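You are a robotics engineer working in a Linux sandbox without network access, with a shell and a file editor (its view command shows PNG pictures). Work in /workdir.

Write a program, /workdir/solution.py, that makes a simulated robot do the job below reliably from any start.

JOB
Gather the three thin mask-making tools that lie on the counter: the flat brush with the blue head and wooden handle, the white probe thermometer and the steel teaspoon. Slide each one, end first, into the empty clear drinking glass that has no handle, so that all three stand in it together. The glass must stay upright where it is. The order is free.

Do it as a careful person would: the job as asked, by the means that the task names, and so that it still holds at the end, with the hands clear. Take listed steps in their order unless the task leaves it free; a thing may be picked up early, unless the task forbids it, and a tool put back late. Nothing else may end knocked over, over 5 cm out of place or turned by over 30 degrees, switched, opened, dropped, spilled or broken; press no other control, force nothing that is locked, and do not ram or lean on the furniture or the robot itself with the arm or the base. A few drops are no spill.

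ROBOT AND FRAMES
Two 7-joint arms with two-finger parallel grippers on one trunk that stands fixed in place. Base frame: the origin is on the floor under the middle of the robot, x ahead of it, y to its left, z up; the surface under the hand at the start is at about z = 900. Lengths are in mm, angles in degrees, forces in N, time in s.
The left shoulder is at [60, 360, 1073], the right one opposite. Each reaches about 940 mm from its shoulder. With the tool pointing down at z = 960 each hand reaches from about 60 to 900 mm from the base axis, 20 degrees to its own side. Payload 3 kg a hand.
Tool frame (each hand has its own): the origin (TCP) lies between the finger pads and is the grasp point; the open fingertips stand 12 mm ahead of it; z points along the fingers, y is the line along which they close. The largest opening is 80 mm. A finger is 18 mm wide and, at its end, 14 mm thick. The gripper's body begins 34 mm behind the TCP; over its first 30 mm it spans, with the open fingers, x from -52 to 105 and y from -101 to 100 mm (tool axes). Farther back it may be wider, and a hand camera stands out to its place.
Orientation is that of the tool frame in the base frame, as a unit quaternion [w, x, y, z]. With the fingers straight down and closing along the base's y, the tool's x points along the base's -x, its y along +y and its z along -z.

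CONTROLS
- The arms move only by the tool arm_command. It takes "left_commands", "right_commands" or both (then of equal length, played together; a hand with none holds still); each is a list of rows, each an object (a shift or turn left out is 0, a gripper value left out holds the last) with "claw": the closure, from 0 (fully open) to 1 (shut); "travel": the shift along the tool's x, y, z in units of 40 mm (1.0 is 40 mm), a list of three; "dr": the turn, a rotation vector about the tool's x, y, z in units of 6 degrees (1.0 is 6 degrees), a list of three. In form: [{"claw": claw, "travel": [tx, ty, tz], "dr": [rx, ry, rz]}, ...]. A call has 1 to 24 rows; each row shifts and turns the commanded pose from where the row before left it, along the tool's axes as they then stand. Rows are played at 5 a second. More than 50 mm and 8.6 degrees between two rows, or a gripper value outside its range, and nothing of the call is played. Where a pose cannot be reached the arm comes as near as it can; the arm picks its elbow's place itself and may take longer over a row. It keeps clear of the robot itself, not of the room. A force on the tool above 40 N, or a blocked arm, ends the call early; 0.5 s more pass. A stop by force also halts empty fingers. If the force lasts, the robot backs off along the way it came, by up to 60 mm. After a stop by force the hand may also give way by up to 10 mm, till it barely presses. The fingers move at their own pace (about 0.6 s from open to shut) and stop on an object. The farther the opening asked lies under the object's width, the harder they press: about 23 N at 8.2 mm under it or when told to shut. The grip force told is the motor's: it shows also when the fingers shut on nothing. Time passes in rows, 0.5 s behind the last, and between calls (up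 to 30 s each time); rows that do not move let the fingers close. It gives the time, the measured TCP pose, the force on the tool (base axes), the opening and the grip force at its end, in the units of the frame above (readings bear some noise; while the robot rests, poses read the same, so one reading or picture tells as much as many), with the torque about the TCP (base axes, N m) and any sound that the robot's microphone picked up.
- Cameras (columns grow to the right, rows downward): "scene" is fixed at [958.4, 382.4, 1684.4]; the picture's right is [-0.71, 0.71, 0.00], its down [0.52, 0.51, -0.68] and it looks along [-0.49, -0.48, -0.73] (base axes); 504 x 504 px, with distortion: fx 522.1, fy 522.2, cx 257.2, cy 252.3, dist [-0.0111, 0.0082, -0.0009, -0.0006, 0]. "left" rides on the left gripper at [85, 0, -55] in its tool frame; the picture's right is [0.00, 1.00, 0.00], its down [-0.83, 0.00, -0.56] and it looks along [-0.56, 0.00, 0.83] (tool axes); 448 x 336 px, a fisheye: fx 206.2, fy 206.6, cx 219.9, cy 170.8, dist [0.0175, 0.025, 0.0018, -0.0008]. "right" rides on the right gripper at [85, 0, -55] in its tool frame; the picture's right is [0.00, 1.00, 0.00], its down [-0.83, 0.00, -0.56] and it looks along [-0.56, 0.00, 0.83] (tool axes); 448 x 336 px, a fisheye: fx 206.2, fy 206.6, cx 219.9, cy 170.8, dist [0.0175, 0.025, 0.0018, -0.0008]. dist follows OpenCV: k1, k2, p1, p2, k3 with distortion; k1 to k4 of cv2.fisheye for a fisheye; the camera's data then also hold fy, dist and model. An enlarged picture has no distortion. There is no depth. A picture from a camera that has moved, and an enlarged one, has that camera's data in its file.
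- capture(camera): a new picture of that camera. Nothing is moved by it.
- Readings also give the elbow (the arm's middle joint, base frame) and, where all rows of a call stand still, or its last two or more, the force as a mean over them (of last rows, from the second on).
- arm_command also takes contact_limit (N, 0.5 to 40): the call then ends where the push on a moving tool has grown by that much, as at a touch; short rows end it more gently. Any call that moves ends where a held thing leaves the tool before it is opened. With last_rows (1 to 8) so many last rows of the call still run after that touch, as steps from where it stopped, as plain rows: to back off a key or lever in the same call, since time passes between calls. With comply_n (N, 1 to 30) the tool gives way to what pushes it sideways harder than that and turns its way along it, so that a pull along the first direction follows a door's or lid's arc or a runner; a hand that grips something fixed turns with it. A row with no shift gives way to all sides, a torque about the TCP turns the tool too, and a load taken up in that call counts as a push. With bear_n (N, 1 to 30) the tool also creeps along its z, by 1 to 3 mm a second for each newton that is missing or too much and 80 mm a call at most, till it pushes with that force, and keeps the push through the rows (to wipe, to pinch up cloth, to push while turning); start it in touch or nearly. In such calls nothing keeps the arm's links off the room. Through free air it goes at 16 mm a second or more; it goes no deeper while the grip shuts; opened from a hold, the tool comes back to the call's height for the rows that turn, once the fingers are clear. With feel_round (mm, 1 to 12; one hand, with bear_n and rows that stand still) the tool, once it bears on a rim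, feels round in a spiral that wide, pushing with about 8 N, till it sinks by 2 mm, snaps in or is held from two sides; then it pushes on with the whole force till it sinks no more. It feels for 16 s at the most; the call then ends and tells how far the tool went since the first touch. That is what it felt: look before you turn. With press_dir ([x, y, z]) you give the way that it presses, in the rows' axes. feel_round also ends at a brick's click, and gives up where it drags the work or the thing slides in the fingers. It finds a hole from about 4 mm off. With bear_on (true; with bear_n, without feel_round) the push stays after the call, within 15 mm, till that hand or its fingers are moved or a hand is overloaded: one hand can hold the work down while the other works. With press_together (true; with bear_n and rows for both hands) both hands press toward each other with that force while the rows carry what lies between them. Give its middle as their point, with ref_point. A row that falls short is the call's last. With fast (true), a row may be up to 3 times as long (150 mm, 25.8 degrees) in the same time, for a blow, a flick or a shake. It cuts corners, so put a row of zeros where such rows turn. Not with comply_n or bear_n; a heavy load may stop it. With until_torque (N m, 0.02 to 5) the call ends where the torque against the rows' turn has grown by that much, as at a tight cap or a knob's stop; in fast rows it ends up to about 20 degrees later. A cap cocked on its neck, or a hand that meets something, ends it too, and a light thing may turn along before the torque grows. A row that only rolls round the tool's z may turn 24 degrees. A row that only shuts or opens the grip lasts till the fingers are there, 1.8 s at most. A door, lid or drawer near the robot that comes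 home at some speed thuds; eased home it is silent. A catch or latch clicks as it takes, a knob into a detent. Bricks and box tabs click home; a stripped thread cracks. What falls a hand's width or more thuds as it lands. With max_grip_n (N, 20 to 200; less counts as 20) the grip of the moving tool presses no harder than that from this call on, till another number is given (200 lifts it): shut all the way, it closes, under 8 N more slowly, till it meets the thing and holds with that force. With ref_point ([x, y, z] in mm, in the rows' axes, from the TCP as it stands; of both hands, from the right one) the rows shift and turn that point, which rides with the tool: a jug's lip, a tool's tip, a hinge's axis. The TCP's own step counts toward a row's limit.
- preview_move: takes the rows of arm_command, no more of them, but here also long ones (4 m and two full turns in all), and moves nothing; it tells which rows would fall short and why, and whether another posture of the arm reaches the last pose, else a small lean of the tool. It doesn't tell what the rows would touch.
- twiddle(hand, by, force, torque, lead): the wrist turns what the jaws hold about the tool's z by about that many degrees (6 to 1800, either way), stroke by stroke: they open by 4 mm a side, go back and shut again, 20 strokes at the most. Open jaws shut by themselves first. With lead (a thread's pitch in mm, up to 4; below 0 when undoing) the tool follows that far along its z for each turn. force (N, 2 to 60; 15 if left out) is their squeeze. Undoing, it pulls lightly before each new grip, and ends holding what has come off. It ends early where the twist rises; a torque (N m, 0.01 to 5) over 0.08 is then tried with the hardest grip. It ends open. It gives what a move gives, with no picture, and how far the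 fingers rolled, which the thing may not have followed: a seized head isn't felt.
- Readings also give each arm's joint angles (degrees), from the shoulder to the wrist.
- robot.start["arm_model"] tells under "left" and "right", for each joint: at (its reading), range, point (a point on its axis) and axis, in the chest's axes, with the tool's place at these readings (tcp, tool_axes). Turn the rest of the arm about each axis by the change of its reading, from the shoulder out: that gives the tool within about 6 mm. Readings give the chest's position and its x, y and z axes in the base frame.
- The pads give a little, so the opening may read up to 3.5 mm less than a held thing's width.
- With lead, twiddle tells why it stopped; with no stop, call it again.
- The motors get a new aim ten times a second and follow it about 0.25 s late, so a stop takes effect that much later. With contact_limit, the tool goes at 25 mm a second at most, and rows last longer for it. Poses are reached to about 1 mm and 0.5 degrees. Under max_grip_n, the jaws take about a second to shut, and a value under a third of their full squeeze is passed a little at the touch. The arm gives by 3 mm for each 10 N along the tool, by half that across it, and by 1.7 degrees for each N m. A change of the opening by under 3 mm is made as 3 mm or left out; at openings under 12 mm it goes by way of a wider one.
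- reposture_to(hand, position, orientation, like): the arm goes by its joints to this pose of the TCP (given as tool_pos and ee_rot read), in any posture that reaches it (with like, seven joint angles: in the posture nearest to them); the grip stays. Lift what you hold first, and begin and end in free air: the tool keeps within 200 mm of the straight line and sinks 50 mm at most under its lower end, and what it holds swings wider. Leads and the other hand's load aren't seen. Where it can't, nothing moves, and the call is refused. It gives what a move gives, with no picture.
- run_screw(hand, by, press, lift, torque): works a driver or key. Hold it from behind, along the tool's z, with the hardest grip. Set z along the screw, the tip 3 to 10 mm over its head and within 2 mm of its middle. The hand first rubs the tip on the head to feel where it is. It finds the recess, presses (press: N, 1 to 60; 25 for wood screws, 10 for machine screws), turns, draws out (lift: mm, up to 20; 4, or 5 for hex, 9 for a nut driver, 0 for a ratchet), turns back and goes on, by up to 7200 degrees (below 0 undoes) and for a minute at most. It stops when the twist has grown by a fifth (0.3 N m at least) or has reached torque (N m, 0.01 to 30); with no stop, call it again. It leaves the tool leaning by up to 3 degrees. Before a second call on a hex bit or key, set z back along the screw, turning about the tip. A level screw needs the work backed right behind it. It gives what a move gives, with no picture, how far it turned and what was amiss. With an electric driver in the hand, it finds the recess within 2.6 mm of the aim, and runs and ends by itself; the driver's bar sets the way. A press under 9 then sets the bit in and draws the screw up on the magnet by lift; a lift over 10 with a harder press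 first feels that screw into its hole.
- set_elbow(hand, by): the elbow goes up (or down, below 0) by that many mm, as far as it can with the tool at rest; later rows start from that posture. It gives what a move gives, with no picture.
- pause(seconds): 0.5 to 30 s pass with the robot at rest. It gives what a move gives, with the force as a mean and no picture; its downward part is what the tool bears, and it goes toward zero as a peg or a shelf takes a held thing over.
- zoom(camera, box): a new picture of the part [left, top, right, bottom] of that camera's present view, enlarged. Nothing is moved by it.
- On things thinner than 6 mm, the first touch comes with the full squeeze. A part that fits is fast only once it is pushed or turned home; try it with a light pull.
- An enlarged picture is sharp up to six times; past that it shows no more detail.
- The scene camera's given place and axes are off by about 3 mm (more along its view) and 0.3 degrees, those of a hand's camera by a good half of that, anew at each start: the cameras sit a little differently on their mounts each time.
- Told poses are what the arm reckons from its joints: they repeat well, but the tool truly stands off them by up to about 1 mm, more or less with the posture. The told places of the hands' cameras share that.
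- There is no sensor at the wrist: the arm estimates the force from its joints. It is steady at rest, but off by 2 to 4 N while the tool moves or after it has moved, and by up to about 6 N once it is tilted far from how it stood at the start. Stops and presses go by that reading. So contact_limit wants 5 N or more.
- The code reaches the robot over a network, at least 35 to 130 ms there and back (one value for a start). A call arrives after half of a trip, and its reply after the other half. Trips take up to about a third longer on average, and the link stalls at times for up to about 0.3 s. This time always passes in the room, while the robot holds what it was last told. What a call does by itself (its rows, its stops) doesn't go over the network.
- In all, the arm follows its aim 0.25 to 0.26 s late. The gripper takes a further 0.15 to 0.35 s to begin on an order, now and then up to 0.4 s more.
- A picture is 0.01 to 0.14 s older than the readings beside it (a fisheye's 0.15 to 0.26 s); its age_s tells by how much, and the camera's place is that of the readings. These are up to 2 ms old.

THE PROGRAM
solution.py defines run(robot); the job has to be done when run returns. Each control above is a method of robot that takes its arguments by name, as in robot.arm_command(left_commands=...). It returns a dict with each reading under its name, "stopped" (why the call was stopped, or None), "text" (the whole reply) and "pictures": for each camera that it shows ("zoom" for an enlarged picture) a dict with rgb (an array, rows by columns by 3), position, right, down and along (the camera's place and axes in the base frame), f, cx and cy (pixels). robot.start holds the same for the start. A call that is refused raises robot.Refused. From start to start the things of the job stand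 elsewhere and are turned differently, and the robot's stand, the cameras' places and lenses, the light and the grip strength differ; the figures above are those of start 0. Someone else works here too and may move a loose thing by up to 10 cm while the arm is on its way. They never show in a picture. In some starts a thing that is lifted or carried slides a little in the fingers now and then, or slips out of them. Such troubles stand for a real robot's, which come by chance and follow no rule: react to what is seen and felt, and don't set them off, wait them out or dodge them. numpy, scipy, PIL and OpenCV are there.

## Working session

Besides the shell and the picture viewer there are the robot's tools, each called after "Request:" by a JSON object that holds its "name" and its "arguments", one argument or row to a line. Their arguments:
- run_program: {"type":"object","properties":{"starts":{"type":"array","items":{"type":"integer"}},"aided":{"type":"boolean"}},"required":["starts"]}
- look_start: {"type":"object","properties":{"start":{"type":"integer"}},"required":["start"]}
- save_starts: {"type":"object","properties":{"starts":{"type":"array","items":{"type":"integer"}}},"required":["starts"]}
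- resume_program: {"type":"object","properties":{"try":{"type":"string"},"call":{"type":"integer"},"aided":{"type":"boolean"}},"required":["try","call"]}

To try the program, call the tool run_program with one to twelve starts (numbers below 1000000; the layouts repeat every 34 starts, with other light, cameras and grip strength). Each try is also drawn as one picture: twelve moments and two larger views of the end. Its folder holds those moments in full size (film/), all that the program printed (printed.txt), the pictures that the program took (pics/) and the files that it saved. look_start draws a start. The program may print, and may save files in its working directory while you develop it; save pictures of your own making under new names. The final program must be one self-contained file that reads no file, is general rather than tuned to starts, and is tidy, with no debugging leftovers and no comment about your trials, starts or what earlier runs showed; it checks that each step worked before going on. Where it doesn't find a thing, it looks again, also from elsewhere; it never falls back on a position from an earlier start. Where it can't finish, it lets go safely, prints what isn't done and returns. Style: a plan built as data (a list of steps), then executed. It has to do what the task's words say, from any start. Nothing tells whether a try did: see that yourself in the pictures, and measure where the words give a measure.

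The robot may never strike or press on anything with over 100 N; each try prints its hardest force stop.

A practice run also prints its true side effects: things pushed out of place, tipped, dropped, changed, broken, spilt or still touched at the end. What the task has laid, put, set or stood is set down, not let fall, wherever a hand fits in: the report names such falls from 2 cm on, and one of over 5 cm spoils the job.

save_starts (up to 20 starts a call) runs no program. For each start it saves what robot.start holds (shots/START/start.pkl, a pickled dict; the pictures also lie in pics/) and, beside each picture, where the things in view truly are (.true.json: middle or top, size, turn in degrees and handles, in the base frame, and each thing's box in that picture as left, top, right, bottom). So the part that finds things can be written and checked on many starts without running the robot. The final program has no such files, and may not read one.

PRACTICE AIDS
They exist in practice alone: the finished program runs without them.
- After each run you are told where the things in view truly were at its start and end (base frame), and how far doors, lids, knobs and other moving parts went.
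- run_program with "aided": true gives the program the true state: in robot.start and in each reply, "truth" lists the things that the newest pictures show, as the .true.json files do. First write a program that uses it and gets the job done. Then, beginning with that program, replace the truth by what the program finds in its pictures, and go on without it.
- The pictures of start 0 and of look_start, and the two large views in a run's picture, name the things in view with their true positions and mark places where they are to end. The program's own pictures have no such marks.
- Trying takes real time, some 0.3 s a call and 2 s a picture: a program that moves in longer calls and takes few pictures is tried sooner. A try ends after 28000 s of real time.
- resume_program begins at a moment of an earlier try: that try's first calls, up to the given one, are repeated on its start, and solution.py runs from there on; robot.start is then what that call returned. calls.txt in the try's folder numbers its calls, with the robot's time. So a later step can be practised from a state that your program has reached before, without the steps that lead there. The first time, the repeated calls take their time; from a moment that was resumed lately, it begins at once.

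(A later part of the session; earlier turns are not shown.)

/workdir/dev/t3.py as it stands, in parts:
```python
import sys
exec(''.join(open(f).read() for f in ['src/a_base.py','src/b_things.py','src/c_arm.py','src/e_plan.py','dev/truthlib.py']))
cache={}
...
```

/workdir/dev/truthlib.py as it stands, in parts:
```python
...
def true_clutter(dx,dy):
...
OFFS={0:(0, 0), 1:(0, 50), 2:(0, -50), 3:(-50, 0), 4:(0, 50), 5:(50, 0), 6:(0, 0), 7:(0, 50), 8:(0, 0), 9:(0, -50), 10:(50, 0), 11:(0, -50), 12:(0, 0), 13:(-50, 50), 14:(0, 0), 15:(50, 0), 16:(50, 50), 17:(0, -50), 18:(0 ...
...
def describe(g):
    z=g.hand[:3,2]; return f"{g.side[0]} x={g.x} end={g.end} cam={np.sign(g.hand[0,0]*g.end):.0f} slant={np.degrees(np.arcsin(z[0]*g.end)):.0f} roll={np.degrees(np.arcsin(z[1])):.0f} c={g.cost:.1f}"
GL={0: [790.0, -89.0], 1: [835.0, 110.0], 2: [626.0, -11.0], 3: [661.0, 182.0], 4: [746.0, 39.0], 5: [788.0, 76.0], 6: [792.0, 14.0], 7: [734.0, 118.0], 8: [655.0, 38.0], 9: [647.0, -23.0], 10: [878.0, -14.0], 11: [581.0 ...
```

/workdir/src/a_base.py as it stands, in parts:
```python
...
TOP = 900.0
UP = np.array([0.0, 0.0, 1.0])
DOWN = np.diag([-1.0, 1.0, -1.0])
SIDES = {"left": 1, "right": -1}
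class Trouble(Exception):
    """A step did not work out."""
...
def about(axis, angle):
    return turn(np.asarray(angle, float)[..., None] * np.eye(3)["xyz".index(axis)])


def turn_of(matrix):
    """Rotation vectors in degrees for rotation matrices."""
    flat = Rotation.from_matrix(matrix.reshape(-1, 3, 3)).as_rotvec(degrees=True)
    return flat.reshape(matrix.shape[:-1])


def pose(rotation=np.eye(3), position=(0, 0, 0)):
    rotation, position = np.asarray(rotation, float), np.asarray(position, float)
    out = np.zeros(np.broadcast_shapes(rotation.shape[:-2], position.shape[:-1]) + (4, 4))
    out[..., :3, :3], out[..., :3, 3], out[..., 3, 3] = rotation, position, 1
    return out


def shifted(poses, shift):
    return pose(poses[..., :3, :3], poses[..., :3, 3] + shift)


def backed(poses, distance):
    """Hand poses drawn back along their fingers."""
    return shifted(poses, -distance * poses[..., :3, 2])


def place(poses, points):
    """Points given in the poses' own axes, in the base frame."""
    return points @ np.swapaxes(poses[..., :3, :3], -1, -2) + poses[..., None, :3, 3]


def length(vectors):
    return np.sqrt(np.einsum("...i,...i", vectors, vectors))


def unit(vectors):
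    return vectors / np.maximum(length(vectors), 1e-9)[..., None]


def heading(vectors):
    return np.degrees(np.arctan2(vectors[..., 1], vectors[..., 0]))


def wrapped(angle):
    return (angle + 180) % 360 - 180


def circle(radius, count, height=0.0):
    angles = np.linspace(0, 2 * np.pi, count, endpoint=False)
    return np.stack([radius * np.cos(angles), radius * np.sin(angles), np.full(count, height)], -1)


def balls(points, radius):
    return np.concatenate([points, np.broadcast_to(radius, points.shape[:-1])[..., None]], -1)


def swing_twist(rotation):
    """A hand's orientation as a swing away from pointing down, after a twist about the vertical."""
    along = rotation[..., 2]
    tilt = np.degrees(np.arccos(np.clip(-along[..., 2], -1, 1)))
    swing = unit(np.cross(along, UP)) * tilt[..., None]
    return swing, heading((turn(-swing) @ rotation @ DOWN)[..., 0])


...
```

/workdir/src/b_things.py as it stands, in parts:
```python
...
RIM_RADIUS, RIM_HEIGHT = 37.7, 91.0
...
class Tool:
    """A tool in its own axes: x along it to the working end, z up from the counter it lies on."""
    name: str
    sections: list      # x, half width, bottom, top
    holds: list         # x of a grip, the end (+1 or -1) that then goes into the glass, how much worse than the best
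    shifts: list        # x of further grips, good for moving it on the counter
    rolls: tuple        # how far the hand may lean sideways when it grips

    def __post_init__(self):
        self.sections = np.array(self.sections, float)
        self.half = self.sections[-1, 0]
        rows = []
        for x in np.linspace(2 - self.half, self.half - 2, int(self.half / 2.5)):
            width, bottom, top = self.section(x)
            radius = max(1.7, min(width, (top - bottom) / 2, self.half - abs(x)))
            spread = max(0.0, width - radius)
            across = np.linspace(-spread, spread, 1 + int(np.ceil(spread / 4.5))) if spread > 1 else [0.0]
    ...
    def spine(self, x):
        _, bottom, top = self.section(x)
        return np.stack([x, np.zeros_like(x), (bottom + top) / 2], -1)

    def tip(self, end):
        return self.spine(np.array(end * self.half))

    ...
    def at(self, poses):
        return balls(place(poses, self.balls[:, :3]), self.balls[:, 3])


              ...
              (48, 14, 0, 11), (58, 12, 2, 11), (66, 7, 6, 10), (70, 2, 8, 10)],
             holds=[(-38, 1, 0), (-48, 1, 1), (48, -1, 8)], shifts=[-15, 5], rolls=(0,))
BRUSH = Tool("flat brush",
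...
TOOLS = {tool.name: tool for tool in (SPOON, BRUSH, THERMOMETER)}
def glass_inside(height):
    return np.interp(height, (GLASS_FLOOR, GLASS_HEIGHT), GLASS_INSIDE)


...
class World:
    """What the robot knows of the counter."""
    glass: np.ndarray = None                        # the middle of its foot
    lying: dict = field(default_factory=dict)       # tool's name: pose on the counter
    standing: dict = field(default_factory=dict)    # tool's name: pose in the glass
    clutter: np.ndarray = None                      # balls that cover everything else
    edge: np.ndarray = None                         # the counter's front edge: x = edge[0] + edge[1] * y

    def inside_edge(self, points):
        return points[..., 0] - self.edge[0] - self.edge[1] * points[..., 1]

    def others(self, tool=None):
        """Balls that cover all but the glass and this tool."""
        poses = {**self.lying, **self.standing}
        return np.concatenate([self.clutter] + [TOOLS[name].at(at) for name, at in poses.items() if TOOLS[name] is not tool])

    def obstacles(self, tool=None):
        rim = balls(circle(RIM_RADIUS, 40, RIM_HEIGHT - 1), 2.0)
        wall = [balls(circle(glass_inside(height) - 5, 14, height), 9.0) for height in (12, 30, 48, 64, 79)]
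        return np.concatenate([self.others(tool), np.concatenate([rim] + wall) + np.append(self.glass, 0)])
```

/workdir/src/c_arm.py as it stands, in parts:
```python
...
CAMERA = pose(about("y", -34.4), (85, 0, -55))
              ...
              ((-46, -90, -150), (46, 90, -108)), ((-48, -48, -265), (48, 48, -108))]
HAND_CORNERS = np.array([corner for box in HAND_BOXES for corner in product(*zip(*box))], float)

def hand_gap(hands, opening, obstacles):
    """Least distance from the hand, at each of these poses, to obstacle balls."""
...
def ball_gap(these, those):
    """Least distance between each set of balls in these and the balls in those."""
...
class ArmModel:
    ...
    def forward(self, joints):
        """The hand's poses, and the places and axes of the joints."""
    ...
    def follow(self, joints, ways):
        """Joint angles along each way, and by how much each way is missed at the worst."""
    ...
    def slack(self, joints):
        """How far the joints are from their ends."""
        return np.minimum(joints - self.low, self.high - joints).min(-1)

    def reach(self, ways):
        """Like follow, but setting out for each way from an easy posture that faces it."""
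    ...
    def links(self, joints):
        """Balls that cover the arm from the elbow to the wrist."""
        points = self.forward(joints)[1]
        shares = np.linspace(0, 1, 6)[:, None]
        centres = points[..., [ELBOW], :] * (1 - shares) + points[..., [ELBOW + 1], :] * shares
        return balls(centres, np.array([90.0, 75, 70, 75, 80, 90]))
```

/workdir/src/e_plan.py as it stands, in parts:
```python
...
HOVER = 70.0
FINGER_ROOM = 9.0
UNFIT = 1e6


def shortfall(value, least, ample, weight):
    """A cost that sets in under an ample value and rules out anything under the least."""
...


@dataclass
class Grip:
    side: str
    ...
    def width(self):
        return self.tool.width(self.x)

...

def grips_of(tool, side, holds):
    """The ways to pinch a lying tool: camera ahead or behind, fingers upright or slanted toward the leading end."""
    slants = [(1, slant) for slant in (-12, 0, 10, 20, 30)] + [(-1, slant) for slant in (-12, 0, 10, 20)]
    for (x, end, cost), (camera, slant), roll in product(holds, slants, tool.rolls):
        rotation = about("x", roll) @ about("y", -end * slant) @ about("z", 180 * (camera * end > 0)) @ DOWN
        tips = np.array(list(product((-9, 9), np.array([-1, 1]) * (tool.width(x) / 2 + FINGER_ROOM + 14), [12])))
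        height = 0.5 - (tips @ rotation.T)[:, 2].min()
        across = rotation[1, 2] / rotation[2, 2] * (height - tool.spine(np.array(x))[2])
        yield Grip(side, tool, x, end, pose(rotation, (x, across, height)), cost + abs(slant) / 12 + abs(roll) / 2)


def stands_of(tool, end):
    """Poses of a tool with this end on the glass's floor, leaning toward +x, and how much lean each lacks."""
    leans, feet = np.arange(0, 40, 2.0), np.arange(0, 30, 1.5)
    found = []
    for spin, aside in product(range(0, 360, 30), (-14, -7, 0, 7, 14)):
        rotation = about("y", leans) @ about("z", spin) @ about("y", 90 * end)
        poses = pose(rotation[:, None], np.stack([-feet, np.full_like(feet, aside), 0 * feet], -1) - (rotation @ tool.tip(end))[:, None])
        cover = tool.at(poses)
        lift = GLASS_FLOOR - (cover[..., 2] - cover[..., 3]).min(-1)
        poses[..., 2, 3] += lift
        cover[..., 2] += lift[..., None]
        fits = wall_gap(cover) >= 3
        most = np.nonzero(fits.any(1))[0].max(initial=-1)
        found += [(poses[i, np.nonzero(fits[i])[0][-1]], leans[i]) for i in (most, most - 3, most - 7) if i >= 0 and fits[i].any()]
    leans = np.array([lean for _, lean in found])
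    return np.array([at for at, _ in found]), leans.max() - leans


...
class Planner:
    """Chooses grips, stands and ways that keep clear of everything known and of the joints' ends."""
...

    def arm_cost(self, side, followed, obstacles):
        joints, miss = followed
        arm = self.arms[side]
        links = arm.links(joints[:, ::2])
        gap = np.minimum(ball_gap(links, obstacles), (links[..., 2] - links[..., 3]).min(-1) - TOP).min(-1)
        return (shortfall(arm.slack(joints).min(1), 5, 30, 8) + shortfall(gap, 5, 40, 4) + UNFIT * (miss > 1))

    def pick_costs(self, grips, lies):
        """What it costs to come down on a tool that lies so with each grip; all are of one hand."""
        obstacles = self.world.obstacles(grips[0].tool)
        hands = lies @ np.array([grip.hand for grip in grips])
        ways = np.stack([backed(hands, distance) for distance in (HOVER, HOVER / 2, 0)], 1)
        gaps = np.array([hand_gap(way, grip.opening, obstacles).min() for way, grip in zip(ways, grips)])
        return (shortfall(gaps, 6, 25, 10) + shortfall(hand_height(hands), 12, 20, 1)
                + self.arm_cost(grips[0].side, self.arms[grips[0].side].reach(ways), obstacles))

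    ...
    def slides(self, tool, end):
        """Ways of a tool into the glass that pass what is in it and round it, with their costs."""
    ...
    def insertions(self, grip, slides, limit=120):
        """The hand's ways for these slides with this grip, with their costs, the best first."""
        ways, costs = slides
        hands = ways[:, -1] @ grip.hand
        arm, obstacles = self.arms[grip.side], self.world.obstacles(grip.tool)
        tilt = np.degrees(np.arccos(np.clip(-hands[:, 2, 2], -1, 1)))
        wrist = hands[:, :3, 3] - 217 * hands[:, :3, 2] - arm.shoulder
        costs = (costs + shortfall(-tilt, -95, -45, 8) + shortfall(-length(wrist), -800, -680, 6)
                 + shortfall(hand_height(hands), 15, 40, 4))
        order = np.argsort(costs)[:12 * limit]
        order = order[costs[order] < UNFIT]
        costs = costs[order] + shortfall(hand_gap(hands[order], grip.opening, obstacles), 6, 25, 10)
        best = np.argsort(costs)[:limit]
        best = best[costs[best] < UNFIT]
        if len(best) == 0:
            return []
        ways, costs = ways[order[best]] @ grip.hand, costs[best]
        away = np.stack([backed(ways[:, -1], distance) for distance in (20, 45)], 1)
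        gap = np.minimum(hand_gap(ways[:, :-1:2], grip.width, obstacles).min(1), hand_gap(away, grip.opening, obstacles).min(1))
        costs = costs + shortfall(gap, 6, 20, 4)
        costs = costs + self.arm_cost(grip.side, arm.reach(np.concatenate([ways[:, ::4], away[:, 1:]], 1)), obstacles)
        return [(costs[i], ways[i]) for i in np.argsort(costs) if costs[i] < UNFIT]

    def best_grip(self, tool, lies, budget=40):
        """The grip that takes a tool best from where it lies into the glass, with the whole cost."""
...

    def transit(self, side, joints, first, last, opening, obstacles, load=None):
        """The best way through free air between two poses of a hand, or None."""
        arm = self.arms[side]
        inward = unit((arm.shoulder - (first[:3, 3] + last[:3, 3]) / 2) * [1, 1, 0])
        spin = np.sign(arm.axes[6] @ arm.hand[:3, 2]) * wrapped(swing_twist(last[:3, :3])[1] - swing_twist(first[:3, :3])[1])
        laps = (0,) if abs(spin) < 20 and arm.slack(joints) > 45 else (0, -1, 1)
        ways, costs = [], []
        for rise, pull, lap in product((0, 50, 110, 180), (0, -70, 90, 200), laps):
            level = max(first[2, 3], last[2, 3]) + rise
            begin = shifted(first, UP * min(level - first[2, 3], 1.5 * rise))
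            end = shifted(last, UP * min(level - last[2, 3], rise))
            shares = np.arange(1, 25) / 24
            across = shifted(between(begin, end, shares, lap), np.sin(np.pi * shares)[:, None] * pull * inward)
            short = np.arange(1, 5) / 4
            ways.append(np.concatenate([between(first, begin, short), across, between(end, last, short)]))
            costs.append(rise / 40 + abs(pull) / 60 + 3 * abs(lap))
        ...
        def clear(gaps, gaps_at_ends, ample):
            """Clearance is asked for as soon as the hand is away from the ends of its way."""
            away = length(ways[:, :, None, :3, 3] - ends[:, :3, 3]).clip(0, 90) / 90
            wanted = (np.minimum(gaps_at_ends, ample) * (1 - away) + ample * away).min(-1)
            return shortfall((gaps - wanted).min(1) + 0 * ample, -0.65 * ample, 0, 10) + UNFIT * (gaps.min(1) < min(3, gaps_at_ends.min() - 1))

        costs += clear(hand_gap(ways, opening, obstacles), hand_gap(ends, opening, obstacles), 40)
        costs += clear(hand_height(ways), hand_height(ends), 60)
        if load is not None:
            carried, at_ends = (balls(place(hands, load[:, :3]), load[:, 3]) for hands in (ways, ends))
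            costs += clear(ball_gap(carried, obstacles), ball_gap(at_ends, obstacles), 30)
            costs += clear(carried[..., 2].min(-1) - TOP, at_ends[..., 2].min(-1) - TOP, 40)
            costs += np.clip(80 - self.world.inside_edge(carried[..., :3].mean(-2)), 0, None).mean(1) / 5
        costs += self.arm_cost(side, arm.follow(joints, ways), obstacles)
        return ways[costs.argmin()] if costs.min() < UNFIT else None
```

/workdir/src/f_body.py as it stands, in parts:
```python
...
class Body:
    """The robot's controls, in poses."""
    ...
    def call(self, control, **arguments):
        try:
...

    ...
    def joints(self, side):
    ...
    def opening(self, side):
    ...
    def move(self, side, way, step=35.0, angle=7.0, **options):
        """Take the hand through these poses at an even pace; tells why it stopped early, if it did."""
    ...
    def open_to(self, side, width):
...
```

```bash
cd /workdir; python3 - <<'E'
s=open('src/b_things.py').read()
s=s.replace("holds=[(-38, 1, 0), (-48, 1, 1), (48, -1, 8)], shifts=[-15, 5], rolls=(0,))","holds=[(50, -1, 0)], shifts=[-25], rolls=(0, -4, 4), skews=(0, -14, 14))")
s=s.replace('''    rolls: tuple        # how far the hand may lean sideways when it grips
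''','''    rolls: tuple        # how far the hand may lean sideways when it grips
    skews: tuple = (0,)  # how far it may be turned from square across
''')
s=s.replace('''    edge: np.ndarray = None  ''','''    idle_arm: dict = field(default_factory=dict)    # working side: balls that cover the other arm
    edge: np.ndarray = None  ''')
s=s.replace('''    def others(self, tool=None):
        """Balls that cover all but the glass and this tool."""
        poses = {**self.lying, **self.standing}
        return np.concatenate([self.clutter] + [TOOLS[name].at(at) for name, at in poses.items() if TOOLS[name] is not tool])

    def obstacles(self, tool=None):
        rim = balls(circle(RIM_RADIUS, 40, RIM_HEIGHT - 1), 2.0)
        wall = [balls(circle(glass_inside(height) - 5, 14, height), 9.0) for height in (12, 30, 48, 64, 79)]
        return np.concatenate([self.others(tool), np.concatenate([rim] + wall) + np.append(self.glass, 0)])
''','''    def obstacles(self, side, tool=None):
        """Balls that cover all that this side's arm must not touch when it works with this tool."""
        parts = [self.clutter, self.idle_arm.get(side, NOTHING)]
        parts += [TOOLS[name].at(at) for name, at in {**self.lying, **self.standing}.items() if TOOLS[name] is not tool]
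        if self.glass is not None:
            parts.append(GLASS_BALLS + np.append(self.glass, 0))
        return np.concatenate(parts)
''')
s=s.replace('''@dataclass
class World:''','''NOTHING = np.zeros((0, 4))
GLASS_BALLS = np.concatenate([balls(circle(RIM_RADIUS, 40, RIM_HEIGHT - 1), 2.0)]
                             + [balls(circle(glass_inside(z) - 5, 14, z), 9.0) for z in (12, 30, 48, 64, 79)])


@dataclass
class World:''')
s=s.replace("clutter: np.ndarray = None                      #","clutter: np.ndarray = field(default_factory=NOTHING.copy)  #")
open('src/b_things.py','w').write(s)

s=open('src/c_arm.py').read()
s+='''
    def cover(self, joints):
        """Balls that cover the arm and its hand."""
        hand = self.forward(joints)[0]
        return np.concatenate([self.links(joints), balls(place(hand, HAND_BALLS[:, :3]), HAND_BALLS[:, 3])])

'''
s=s.replace('''HAND_CORNERS = ''','''HAND_BALLS = np.array([(0, -55, -65, 70), (0, 55, -65, 70), (0, -40, -10, 35), (0, 40, -10, 35), (80, 0, -70, 40),
                       (0, 0, -140, 80), (0, 0, -220, 70)], float)
HAND_CORNERS = ''').replace("90]))\n\n\n    def cover","90]))\n\n    def cover")
open('src/c_arm.py','w').write(s)

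s=open('src/e_plan.py').read()
a=s.index('def grips_of'); b=s.index('def stands_of')
s=s[:a]+'''def grips_of(tool, side, holds):
    """The ways to pinch a lying tool: camera ahead or behind, fingers upright or slanted toward the leading end."""
    slants = [(1, slant) for slant in (-12, 0, 10, 20, 30)] + [(-1, slant) for slant in (-12, 0, 10, 20)]
    for (x, end, cost), (camera, slant), roll, skew in product(holds, slants, tool.rolls, tool.skews):
        rotation = about("z", skew) @ about("x", roll) @ about("y", -end * slant) @ about("z", 180 * (camera * end > 0)) @ DOWN
        tips = np.array(list(product((-9, 9), np.array([-1, 1]) * (tool.width(x) / 2 + FINGER_ROOM + 14), [12])))
        height = TIP_CLEARANCE - (tips @ rotation.T)[:, 2].min()
        middle = tool.spine(np.array(x))
        hand = pose(rotation, middle + rotation[:, 2] * (height - middle[2]) / rotation[2, 2])
        yield Grip(side, tool, x, end, hand, cost + abs(slant) / 12 + abs(roll) / 2 + abs(skew) / 2)


'''+s[b:]
s=s.replace("FINGER_ROOM = 9.0\n","FINGER_ROOM = 9.0\nTIP_CLEARANCE = 1.5\n")
s=s.replace("self.world.obstacles(grips[0].tool)","self.world.obstacles(grips[0].side, grips[0].tool)").replace("self.world.obstacles(grip.tool)","self.world.obstacles(grip.side, grip.tool)")
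s=s.replace('''    def arm_cost(self, side, followed, obstacles):''','''    def arm_cost(self, side, followed, obstacles, least_slack=5):''').replace("shortfall(arm.slack(joints).min(1), 5, 30, 8)","shortfall(arm.slack(joints).min(1), least_slack, 30, 8)")
s=s.replace("costs += self.arm_cost(side, arm.follow(joints, ways), obstacles)","costs += self.arm_cost(side, arm.follow(joints, ways), obstacles, min(2, arm.slack(joints) - 1))")
s=s.replace(''' + 0 * ample''','')
s=s.replace('''        spin = np.sign(arm.axes[6] @ arm.hand[:3, 2]) * wrapped(swing_twist(last[:3, :3])[1] - swing_twist(first[:3, :3])[1])
        laps = (0,) if abs(spin) < 20 and arm.slack(joints) > 45 else (0, -1, 1)
''','').replace("(0, -70, 90, 200), laps)","(0, -70, 90, 200), (0, -1, 1))")
s=s.replace("return [(costs[i], ways[i]) for i in np.argsort(costs) if costs[i] < UNFIT]","return [(costs[i], ways[i] @ np.linalg.inv(grip.hand)) for i in np.argsort(costs) if costs[i] < UNFIT]")
s=s.replace('''"""The hand's ways for these slides with this grip, with their costs, the best first."""''','''"""Those of these slides that the hand can make with this grip, with their costs, the best first."""''')
s=s.replace('''    def transit(self''','''    def resting_places(self, grip):
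        """Free places on the counter where the held tool can be laid and taken well again, the best first."""
        arm, obstacles = self.arms[grip.side], self.world.obstacles(grip.side, grip.tool)
        spots = np.array(list(product(np.arange(560, 760, 40), np.arange(-450, 451, 50), [TOP])), float)
        places = pose(about("z", np.arange(0, 360, 30.0))[:, None], spots).reshape(-1, 4, 4)
        cover = grip.tool.at(places)
        costs = (shortfall(ball_gap(cover, obstacles), 30, 59, 6) + length(places[:, :3, 3] - self.world.glass) / 60
                 + shortfall(self.world.inside_edge(cover[..., :3]).min(-1), 20, 70, 6)
                 + shortfall(length(places[:, :3, 3] - self.world.glass), 150, 260, 12)
                 + shortfall(hand_gap(places @ grip.hand, grip.opening, obstacles), 15, 50, 6)
                 + length((places[:, :3, 3] - arm.shoulder)[:, :2]) / 60)
        order = np.argsort(costs)[:200]
        ways = np.stack([backed(places[order] @ grip.hand, distance) for distance in (HOVER, 0)], 1)
        costs = costs[order] + self.arm_cost(grip.side, arm.reach(ways), obstacles)
        return [places[order[i]] for i in np.argsort(costs) if costs[i] < UNFIT]

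    def transit(self''')
open('src/e_plan.py','w').write(s)
E
cat > src/d1_camera.py <<'E'

# ---------------------------------------------------------------- cameras

def project(picture, points):
    """Pixels (column, row) of points in a picture; points behind the camera land far outside."""
    axes = np.array([picture["right"], picture["down"], picture["along"]], np.float32)
    x, y, z = np.moveaxis((points - picture["position"]).astype(np.float32) @ axes.T, -1, 0)
    if picture.get("model") == "fisheye":
        off_axis = np.hypot(x, y) + 1e-6
        angle = np.arctan2(off_axis, z)
        scale = angle * np.polyval([*picture["dist"][::-1], 1], np.minimum(angle, 1.6) ** 2) / off_axis
    else:
        scale = 1 / np.maximum(z, 1e-3)
        if "dist" in picture:
            scale = scale * np.polyval([*picture["dist"][1::-1], 1], np.minimum((x * x + y * y) * scale ** 2, 1))
    return np.stack([picture["cx"] + picture["f"] * x * scale,
                     picture["cy"] + picture.get("fy", picture["f"]) * y * scale], -1).astype(np.float32)


def aimed(position, target):
    """The hand's pose that puts its camera at a position, looking at a target."""
    along = unit(np.asarray(target) - position)
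    rotation = about("z", heading(along)) @ about("y", -np.degrees(np.arccos(-along[2]))) @ DOWN
    return pose(rotation, position) @ np.linalg.inv(CAMERA)


class Cameras:
    """Takes enlarged pictures of places on the counter."""

    def __init__(self, body, arms):
        self.body, self.arms = body, arms
        self.lenses = body.robot.start["pictures"]

    def robot_shape(self):
        return {side: (self.body.hand(side), self.body.opening(side), arm.links(self.body.joints(side)))
                for side, arm in self.arms.items()}

    def shoot(self, camera, centre, radius):
        """A view of a ball round this centre, as far as the camera has it in sight; None where it has not."""
        lens = dict(self.lenses[camera])
        if camera in SIDES:
            mount = self.body.hand(camera) @ CAMERA
            lens.update(position=mount[:3, 3], right=mount[:3, 1], down=-mount[:3, 0], along=mount[:3, 2])
        size = np.array(lens["rgb"].shape[1::-1])
        half = min(lens["f"] * np.arctan(radius / length(centre - lens["position"])), 0.45 * size.min())
        middle = project(lens, centre)
        if (middle < -0.6 * half).any() or (middle > size + 0.6 * half).any():
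            return None
        middle = np.clip(middle, half + 1, size - half - 1)
        box = [int(value) for value in (*(middle - half), *(middle + half))]
        return View(camera, self.body.call("zoom", camera=camera, box=box)["pictures"]["zoom"], self.robot_shape())

    def views(self, cameras, centres, radius):
        shots = (self.shoot(camera, np.asarray(centre, float), radius) for camera in cameras for centre in centres)
        return [view for view in shots if view is not None]

E
cat > src/g_job.py <<'E'

# ---------------------------------------------------------------- the steps

STANDOFF = 30.0
LOOKOUTS = [((500, 300, 1380), (720, 230, TOP)), ((560, 520, 1330), (760, 420, TOP)), ((600, 200, 1300), (850, 120, TOP))]


def other(side):
    return "left" if side == "right" else "right"


class Job:
    def __init__(self, robot):
        self.body = Body(robot)
        self.world = World()
        self.planner = Planner(robot.start, self.world)
        self.eyes = Eyes(Cameras(self.body, self.planner.arms), self.world)
        self.grip = None        # how the tool in the hand is held
        self.slide = None       # the tool's way into the glass
        self.posts = {}         # where each hand waits and watches the glass

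    # -- moving

    def must(self, stopped):
        if stopped:
            raise Trouble(stopped)

    def note_arms(self):
        for side in SIDES:
            self.world.idle_arm[other(side)] = self.planner.arms[side].cover(self.body.joints(side))

    def way_to(self, side, goal, tool=None):
        self.note_arms()
        load = self.grip.load if self.grip and self.grip.side == side else None
        return self.planner.transit(side, self.body.joints(side), self.body.hand(side), goal,
                                    self.body.opening(side), self.world.obstacles(side, tool), load)

    def travel(self, side, goal, tool=None):
        off = np.linalg.inv(self.body.hand(side)) @ goal
        if length(off[:3, 3]) < 3 and length(turn_of(off[:3, :3])) < 1.5:
            return
        way = self.way_to(side, goal, tool)
        if way is None:
            raise Trouble(f"no free way for the {side} hand")
        self.must(self.body.move(side, way, *((25, 6) if self.grip else (35, 7))))

    def wait_at_post(self, side):
        self.travel(side, self.posts[side])
        if self.body.opening(side) < 70:
            self.body.open_to(side, 80)

    # -- looking

    def survey(self):
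        """Find the glass, the tools and all that stands round them, from other places too if need be."""
        for place_from, target in LOOKOUTS:
            for side, sign in SIDES.items():
                self.travel(side, aimed(np.multiply(place_from, [1, sign, 1]), np.multiply(target, [1, sign, 1])))
                self.body.open_to(side, 80)
            self.eyes.survey()
            if self.world.glass is not None and len({**self.world.lying, **self.world.standing}) == len(TOOLS):
                break
        if self.world.glass is None:
            raise Trouble("the glass is not to be seen")
        x, y, _ = self.world.glass
        self.posts = {side: aimed(np.array([np.clip(x - 200, 430, 600), y + 420 * sign, 1330]), self.world.glass + 110 * UP)
                      for side, sign in SIDES.items()}
        self.inspect_glass()

    def inspect_glass(self):
        for side in SIDES:
            self.wait_at_post(side)
        self.eyes.inspect_glass()
        self.note_arms()

    # -- handling

    def pinch(self, choose, tool):
        """Come over the tool, look again, take it with the grip that choose gives and lift it."""
        for _ in range(4):
            planned = self.world.lying[tool.name]
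            grip = choose(tool, planned)
            side = grip.side
            self.wait_at_post(other(side))
            self.body.open_to(side, grip.opening)
            self.travel(side, backed(planned @ grip.hand, HOVER), tool)
            lies = self.eyes.look_again(tool, side)
            if length(place(lies, tool.balls[:, :3]) - place(planned, tool.balls[:, :3])).max() < 9:
                break
        else:
            raise Trouble(f"the {tool.name} does not stay where it was seen")
        hand = lies @ grip.hand
        self.must(self.body.move(side, [backed(hand, 35), backed(hand, 16)], step=20))
        self.body.move(side, [hand, shifted(hand, -7 * UP)], step=3, contact_limit=6)
        counter = self.body.hand(side)[2, 3] - hand[2, 3] + TIP_CLEARANCE
        if counter > 4:
            raise Trouble(f"the fingers met something on their way down to the {tool.name}")
        hand = shifted(hand, max(counter, -3) * UP)
        self.must(self.body.move(side, hand))
        self.body.open_to(side, 0)
        if abs(self.body.opening(side) - grip.width + 1) > 4:
            raise Trouble(f"the fingers did not shut on the {tool.name}")
        self.grip = grip
        del self.world.lying[tool.name]
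        self.must(self.body.move(side, shifted(hand, 45 * UP), step=12))
        self.check_hold()

    def check_hold(self):
        """Make sure that the tool is still in the fingers, and see how it sits there."""
        if self.body.opening(self.grip.side) < 1.5:
            raise Trouble(f"the {self.grip.tool.name} has slipped out")
        self.eyes.look_at_held(self.grip)

    def take(self, tool):
        def choose(tool, lies):
            grip = self.planner.best_grip(tool, lies)[0]
            if grip is None:
                raise Trouble(f"no grip takes the {tool.name} into the glass")
            return grip

        self.pinch(choose, tool)

    def bring(self, tool):
        """Carry the tool over the glass's mouth, and look at both there."""
        grip = self.grip
        for _ in range(4):
            ways, costs = self.planner.slides(tool, grip.end)
            off = np.linalg.inv(self.body.hand(grip.side)) @ shifted(ways[:, 0] @ grip.hand, STANDOFF * UP)
            near = (length(off[:, :3, 3]) < 30) & (length(turn_of(off[:, :3, :3])) < 12)
            options = self.planner.insertions(grip, (ways, costs + 6 * ~near))
            for _, self.slide in options[:8]:
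                over = shifted(self.slide[0] @ grip.hand, STANDOFF * UP)
                off = np.linalg.inv(self.body.hand(grip.side)) @ over
                if length(off[:3, 3]) < 30 and length(turn_of(off[:3, :3])) < 12:
                    return
                way = self.way_to(grip.side, over, tool)
                if way is not None:
                    break
            else:
                raise Trouble(f"no way takes the {tool.name} into the glass as it is held")
            self.must(self.body.move(grip.side, way, 25, 6))
            self.check_hold()
        raise Trouble(f"the {tool.name} does not stay put in the fingers")

    def slide_in(self, tool):
        """Slide the tool down till its end is felt on the glass's floor."""
        grip, side = self.grip, self.grip.side
        way = self.slide @ grip.hand
        self.must(self.body.move(side, [shifted(way[0], STANDOFF * UP), way[0]], step=12, angle=4))
        beyond = shifted(way[-1], 6 * grip.end * self.slide[-1, :3, 0])
        stopped = self.body.move(side, [*way[1:], beyond], step=5, angle=2, contact_limit=6)
        short = self.body.hand(side)[2, 3] - way[-1, 2, 3]
        if self.body.opening(side) < 1.5 or (stopped and short > 12):
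            raise Trouble(f"the {tool.name} did not go down into the glass: {stopped}")

    def let_go(self, tool):
        grip, side = self.grip, self.grip.side
        hand = self.body.hand(side)
        self.world.standing[tool.name] = hand @ np.linalg.inv(grip.hand)
        self.body.open_to(side, grip.opening)
        self.grip = None
        self.must(self.body.move(side, backed(hand, 45), step=8))
        self.must(self.body.move(side, backed(hand, 70), step=15))

    def confirm(self, tool):
        self.inspect_glass()
        if tool.name not in self.world.standing:
            raise Trouble(f"the {tool.name} does not stand in the glass")

    def recover(self):
        """Get the hands out of whatever they were at."""
        for side in SIDES:
            if self.grip and self.grip.side == side and self.body.opening(side) < 1.5:
                self.grip = None
            hand = self.body.hand(side)
            if hand[2, 3] < TOP + 60:
                if not self.grip:
                    self.body.open_to(side, 50)
                self.body.move(side, backed(hand, HOVER), step=15)


def make_plan(world):
    """The steps for each tool that does not stand in the glass yet, the shortest tool first."""
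    steps = (Job.take, Job.bring, Job.slide_in, Job.let_go, Job.confirm)
    return [(step, tool) for tool in TOOLS.values() if tool.name in world.lying for step in steps]


def run(robot):
    job = Job(robot)
    for _ in range(5):
        try:
            job.survey()
            for step, tool in make_plan(job.world):
                step(job, tool)
            if len(job.world.standing) == len(TOOLS):
                print("Done: all three tools stand in the glass.")
                return
        except Trouble as trouble:
            print(f"Trouble: {trouble}")
            job.recover()
            if job.grip:
                break
    print("Not done:", ", ".join(name for name in TOOLS if name not in job.world.standing))
E
cat > dev/fake_eyes.py <<'E'
class View:
    def __init__(self,camera,picture,shape): self.camera,self.picture,self.shape=camera,picture,shape
def true_pose(t,near=None):
    """pose of a tool from its truth entry; near: a pose to settle the signs"""
    L,W,H=t['size']; ext=t['foot_top_z'][1]-t['foot_top_z'][0]; zz=np.cos(np.radians(t['tilt']))
    if t['centre'][2]<915 and ext<28: return pose(about('z',t['yaw']),[*t['centre'][:2],TOP])
    sn=np.sin(np.radians(t['tilt'])); a=np.linspace(0,sn,400); b=np.sqrt(np.maximum(sn*sn-a*a,0))
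    err=np.abs(L*a+W*b+H*zz-ext); best=None
    for i in np.nonzero(err<=max(err.min(),0.7))[0][::2]:
        for sx,sy,sz in product((1,-1),repeat=3):
            el=np.degrees(np.arcsin(a[i]*sx)); R=about('z',t['yaw'])@about('y',-el)@about('x',np.degrees(np.arctan2(sy*b[i],sz*zz)))
            P=pose(R,np.array(t['centre'])-R[:,2]*H/2)
            if callable(near): c=near(P)
            else: c=length(turn_of(near[:3,:3].T@R))
            if best is None or c<best[0]: best=(c,P)
    return best[1]
class Eyes:
    def __init__(self,cameras,world):
        self.cam,self.world=cameras,world; self.body=cameras.body; self.n=0; self.T={}
        self.T0={t['name']:t for t in self.body.robot.start['truth']}
        self.s=[k for k,v in GL.items() if v==self.T0['tumbler']['centre'][:2]][0]
    def log(self,kind,views,**ctx):
        T={}
        for c in ('scene',):
            pass
        self.T.update({t['name']:t for t in self.body.reading['truth']})
        for v in views: self.T.update(v.truth)
        pickle.dump(dict(kind=kind,views=[(v.camera,v.picture,v.shape) for v in views],truth=dict(self.T),world=dict(vars(self.world)),**ctx),open(f'log{self.n:02d}_{kind}.pkl','wb')); self.n+=1
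        return self.T
    def glass(self,T):
        g=np.array([*T['tumbler']['centre'][:2],TOP])
        if self.world.glass is not None and length(g-self.world.glass)>1.5: print('  GLASS MOVED',g-self.world.glass)
        self.world.glass=g
    def sort(self,T,lying):
        w=self.world
        for n,tool in TOOLS.items():
            t=T[n]; inglass=length(np.array(t['centre'][:2])-w.glass[:2])<50 and t['centre'][2]>940
            if inglass:
                w.standing[n]=true_pose(t,lambda P:place(P,tool.tip(tool.holds[0][1])[None])[0,2]); w.lying.pop(n,None)
                print('  in glass',n[:5],np.array(t['centre'])-w.glass,t['foot_top_z'])
            else:
                w.standing.pop(n,None)
                if lying and t['centre'][2]>890: w.lying[n]=true_pose(t,np.eye(4))
    def survey(self):
        T=self.log('survey',self.cam.views(('scene','left','right'),[(740,y,TOP+30) for y in (-400,0,400)],290))
        w=self.world; self.glass(T); w.clutter=true_clutter(*OFFS[self.s]); w.edge=np.array([535.+OFFS[self.s][0],0]); w.lying={}
        self.sort(T,True)
    def inspect_glass(self):
        T=self.log('glass',self.cam.views(('scene','left','right'),[self.world.glass+90*UP],150)); self.glass(T); self.sort(T,False)
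    def look_again(self,tool,side):
        old=self.world.lying[tool.name]
        T=self.log('hover',self.cam.views((side,),[old[:3,3]],150),tool=tool.name,side=side)
        if tool.name not in [t['name'] for t in self.body.reading['truth']]: self.body.call('capture',camera='scene'); self.T.update({t['name']:t for t in self.body.reading['truth']})
        new=true_pose(T[tool.name],old); self.world.lying[tool.name]=new
        if length(new[:3,3]-old[:3,3])>2: print('  TOOL MOVED',tool.name,new[:3,3]-old[:3,3],T[tool.name]['yaw'])
        return new
    def look_at_held(self,grip):
        hand=self.body.hand(grip.side); at=hand@np.linalg.inv(grip.hand); tool=grip.tool
        over=length((at[:3,3]-self.world.glass)[:2])<80 and at[2,3]>1020
        centre=at[:3,3]-60*UP*over
        views=self.cam.views(('scene',other(grip.side)),[centre],190 if over else 140)+self.cam.views((grip.side,),[at[:3,3]],300)
        T=self.log('held',views,tool=tool.name,side=grip.side,grip=(grip.x,grip.end,grip.hand),hand=hand)
        t=T[tool.name]; d=at[:3,:3].T@(np.array(t['centre'])-place(at,np.array([[0,0,t['size'][2]/2]]))[0])
        print('  held',tool.name[:5],describe(grip),'d',d.round(0),'dtilt',round(t['tilt']-np.degrees(np.arccos(abs(at[2,2])))),'dyaw',round(wrapped(t['yaw']-heading(at[:3,0]))),'w',self.body.opening(grip.side))
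        if length(d)>3: grip.hand=np.linalg.inv(true_pose(t,at))@hand
        self.glass(T)
_shoot=Cameras.shoot
def shoot(self,*a):
    v=_shoot(self,*a)
    if v is not None: v.truth={t['name']:t for t in self.body.reading.get('truth',[])}
    return v
Cameras.shoot=shoot
E
cat > dev/wrap.py <<'E'
_run=run
def run(robot):
    import traceback
    try: _run(robot)
    except Exception: print(traceback.format_exc())
    print('\n'*3000)
E
cat src/a_base.py src/b_things.py src/c_arm.py src/d1_camera.py src/e_plan.py src/f_body.py src/g_job.py dev/truthlib.py dev/fake_eyes.py dev/wrap.py > solution.py; python3 -c "import solution"
```

```text
(no output)
```

Request:
{"name": "run_program", "arguments": {
  "starts": [0,1,2,3,5,6],
  "aided": true
}}

```text
start 0: the program ran to its end; ended at 182 s after 122 calls; force stops 0; side effects: none; picture: runs/009_start0/film.png
truly, at the start (base frame, mm): flat brush middle [616.0, -39.0, 906.0], turned -168.0 degrees; tumbler middle [790.0, -89.0, 946.0], turned 34.0 degrees; probe thermometer middle [618.0, -366.0, 907.0], turned -28.0 degrees; teaspoon middle [607.0, 169.0, 907.0], turned 11.0 degrees
truly, at the end (base frame, mm): flat brush middle [793.0, -54.0, 998.0], turned 68.0 degrees; tumbler middle [789.0, -88.0, 946.0], turned 36.0 degrees; probe thermometer middle [760.0, -78.0, 988.0], turned -31.0 degrees; teaspoon middle [813.0, -95.0, 971.0], turned -19.0 degrees
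truly, parts that move: inner ring knob turns from 0 (shut) to 150 (open) degrees: 0 at the start, 0 to 0 on the way, 0 at the end; right cupboard door turns from 0 (shut) to 108 (open) degrees: 0 at the start, 0 to 0 on the way, 0 at the end

start 1: the program ran to its end; ended at 146 s after 97 calls; force stops 0; side effects: none; picture: runs/009_start1/film.png
truly, at the start (base frame, mm): flat brush middle [672.0, -5.0, 906.0], turned 75.0 degrees; tumbler middle [835.0, 110.0, 946.0], turned 88.0 degrees; probe thermometer middle [622.0, -225.0, 907.0], turned -22.0 degrees; teaspoon middle [583.0, 443.0, 907.0], turned -5.0 degrees; blender lid middle [855.0, 300.0, 922.0], turned -90.0 degrees
truly, at the end (base frame, mm): flat brush middle [802.0, 116.0, 999.0], turned 170.0 degrees; tumbler middle [832.0, 110.0, 946.0], turned 87.0 degrees; probe thermometer middle [863.0, 102.0, 989.0], turned 149.0 degrees; teaspoon middle [836.0, 97.0, 969.0], turned -41.0 degrees
truly, parts that move: left cupboard door turns from 0 (shut) to 108 (open) degrees: 0 at the start, 0 to 0 on the way, 0 at the end; blender speed dial turns from 0 (shut) to 100 (open) degrees: 0 at the start, 0 to 0 on the way, 0 at the end; blender drive coupling turns from 0 (shut) to 360 (open) degrees: -0 at the start, -0 to -0 on the way, -0 at the end; inner ring knob turns from 0 (shut) to 150 (open) degrees: 0 at the start, 0 to 0 on the way, 0 at the end; right cupboard door turns from 0 (shut) to 108 (open) degrees: 0 at the start, 0 to 0 on the way, 0 at the end

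start 2: the program ran to its end; ended at 168 s after 122 calls; force stops 0; side effects: none; picture: runs/009_start2/film.png
truly, at the start (base frame, mm): flat brush middle [639.0, -158.0, 906.0], turned -6.0 degrees; tumbler middle [626.0, -11.0, 946.0], turned -35.0 degrees; probe thermometer middle [635.0, -309.0, 907.0], turned -96.0 degrees; teaspoon middle [594.0, 353.0, 907.0], turned -16.0 degrees
truly, at the end (base frame, mm): flat brush middle [605.0, 17.0, 997.0], turned 113.0 degrees; tumbler middle [626.0, -11.0, 946.0], turned -35.0 degrees; probe thermometer middle [597.0, -24.0, 989.0], turned 10.0 degrees; teaspoon middle [638.0, -8.0, 969.0], turned -19.0 degrees
truly, parts that move: left cupboard door turns from 0 (shut) to 108 (open) degrees: 0 at the start, 0 to 0 on the way, 0 at the end; inner ring knob turns from 0 (shut) to 150 (open) degrees: 0 at the start, 0 to 0 on the way, 0 at the end; right cupboard door turns from 0 (shut) to 108 (open) degrees: 0 at the start, 0 to 0 on the way, 0 at the end

start 3: the program ran to its end; ended at 147 s after 96 calls; force stops 0; side effects: none; picture: runs/009_start3/film.png
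truly, at the start (base frame, mm): flat brush middle [505.0, -53.0, 906.0], turned -86.0 degrees; tumbler middle [661.0, 182.0, 946.0], turned -65.0 degrees; probe thermometer middle [726.0, -394.0, 907.0], turned -44.0 degrees; teaspoon middle [607.0, 40.0, 907.0], turned -62.0 degrees; inner ring knob middle [871.0, -394.0, 958.0], turned to 0.0 degrees (shut 0.0, open 150.0); blender jug middle [911.0, -167.0, 1011.0], turned -15.0 degrees
truly, at the end (base frame, mm): flat brush middle [642.0, 210.0, 998.0], turned 111.0 degrees; tumbler middle [661.0, 182.0, 946.0], turned -65.0 degrees; probe thermometer middle [661.0, 151.0, 988.0], turned 77.0 degrees; teaspoon middle [673.0, 187.0, 969.0], turned -11.0 degrees
truly, parts that move: inner ring knob turns from 0 (shut) to 150 (open) degrees: 0 at the start, 0 to 0 on the way, 0 at the end; blender speed dial turns from 0 (shut) to 100 (open) degrees: 0 at the start, 0 to 0 on the way, 0 at the end; outer ring knob turns from 0 (shut) to 150 (open) degrees: 0 at the start, 0 to 0 on the way, 0 at the end

start 5: the program ran to its end; ended at 135 s after 89 calls; force stops 0; side effects: probe is still touched; mask brush is still touched; picture: runs/009_start5/film.png
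truly, at the start (base frame, mm): flat brush middle [803.0, -89.0, 906.0], turned 43.0 degrees; tumbler middle [788.0, 76.0, 946.0], turned -20.0 degrees; probe thermometer middle [792.0, -448.0, 907.0], turned -148.0 degrees; teaspoon middle [785.0, 220.0, 907.0], turned -98.0 degrees
truly, at the end (base frame, mm): flat brush middle [754.0, 69.0, 1011.0], turned 6.0 degrees; tumbler middle [788.0, 76.0, 946.0], turned -20.0 degrees; probe thermometer middle [760.0, 90.0, 1044.0], turned -43.0 degrees; teaspoon middle [787.0, 91.0, 970.0], turned 48.0 degrees; blender lid middle [905.0, 250.0, 922.0], turned -90.0 degrees; blender jug middle [1011.0, -167.0, 1011.0], turned -15.0 degrees
truly, parts that move: blender speed dial turns from 0 (shut) to 100 (open) degrees: 0 at the start, 0 to 0 on the way, 0 at the end; left cupboard door turns from 0 (shut) to 108 (open) degrees: 0 at the start, 0 to 0 on the way, 0 at the end; inner ring knob turns from 0 (shut) to 150 (open) degrees: 0 at the start, 0 to 0 on the way, 0 at the end; right cupboard door turns from 0 (shut) to 108 (open) degrees: 0 at the start, 0 to 0 on the way, 0 at the end; outer ring knob turns from 0 (shut) to 150 (open) degrees: 0 at the start, 0 to 0 on the way, 0 at the end

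start 6: the program ran to its end; ended at 79 s after 57 calls; force stops 0; side effects: none; picture: runs/009_start6/film.png
truly, at the start (base frame, mm): flat brush middle [632.0, -70.0, 906.0], turned -39.0 degrees; tumbler middle [792.0, 14.0, 946.0], turned -128.0 degrees; probe thermometer middle [787.0, -349.0, 907.0], turned -44.0 degrees; teaspoon middle [619.0, 412.0, 907.0], turned 137.0 degrees; blender lid middle [855.0, 250.0, 922.0], turned -90.0 degrees
truly, at the end (base frame, mm): flat brush middle [668.0, -54.0, 906.0], turned -15.0 degrees; tumbler middle [791.0, 14.0, 946.0], turned -128.0 degrees; probe thermometer middle [787.0, -349.0, 907.0], turned -44.0 degrees; teaspoon middle [796.0, 23.0, 969.0], turned 41.0 degrees; blender jug middle [961.0, -167.0, 1011.0], turned -15.0 degrees; blender lid middle [855.0, 250.0, 922.0], turned -90.0 degrees; inner ring knob middle [921.0, -394.0, 958.0], turned to 0.0 degrees (shut 0.0, open 150.0); glass mixing bowl middle [1126.0, -22.0, 941.0], turned -90.0 degrees; oval chopping board middle [1119.0, -2.0, 902.0], turned -90.0 degrees
truly, parts that move: left cupboard door turns from 0 (shut) to 108 (open) degrees: 0 at the start, 0 to 0 on the way, 0 at the end; blender speed dial turns from 0 (shut) to 100 (open) degrees: 0 at the start, 0 to 0 on the way, 0 at the end; inner ring knob turns from 0 (shut) to 150 (open) degrees: 0 at the start, 0 to 0 on the way, 0 at the end; right cupboard door turns from 0 (shut) to 108 (open) degrees: 0 at the start, 0 to 0 on the way, 0 at the end
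```

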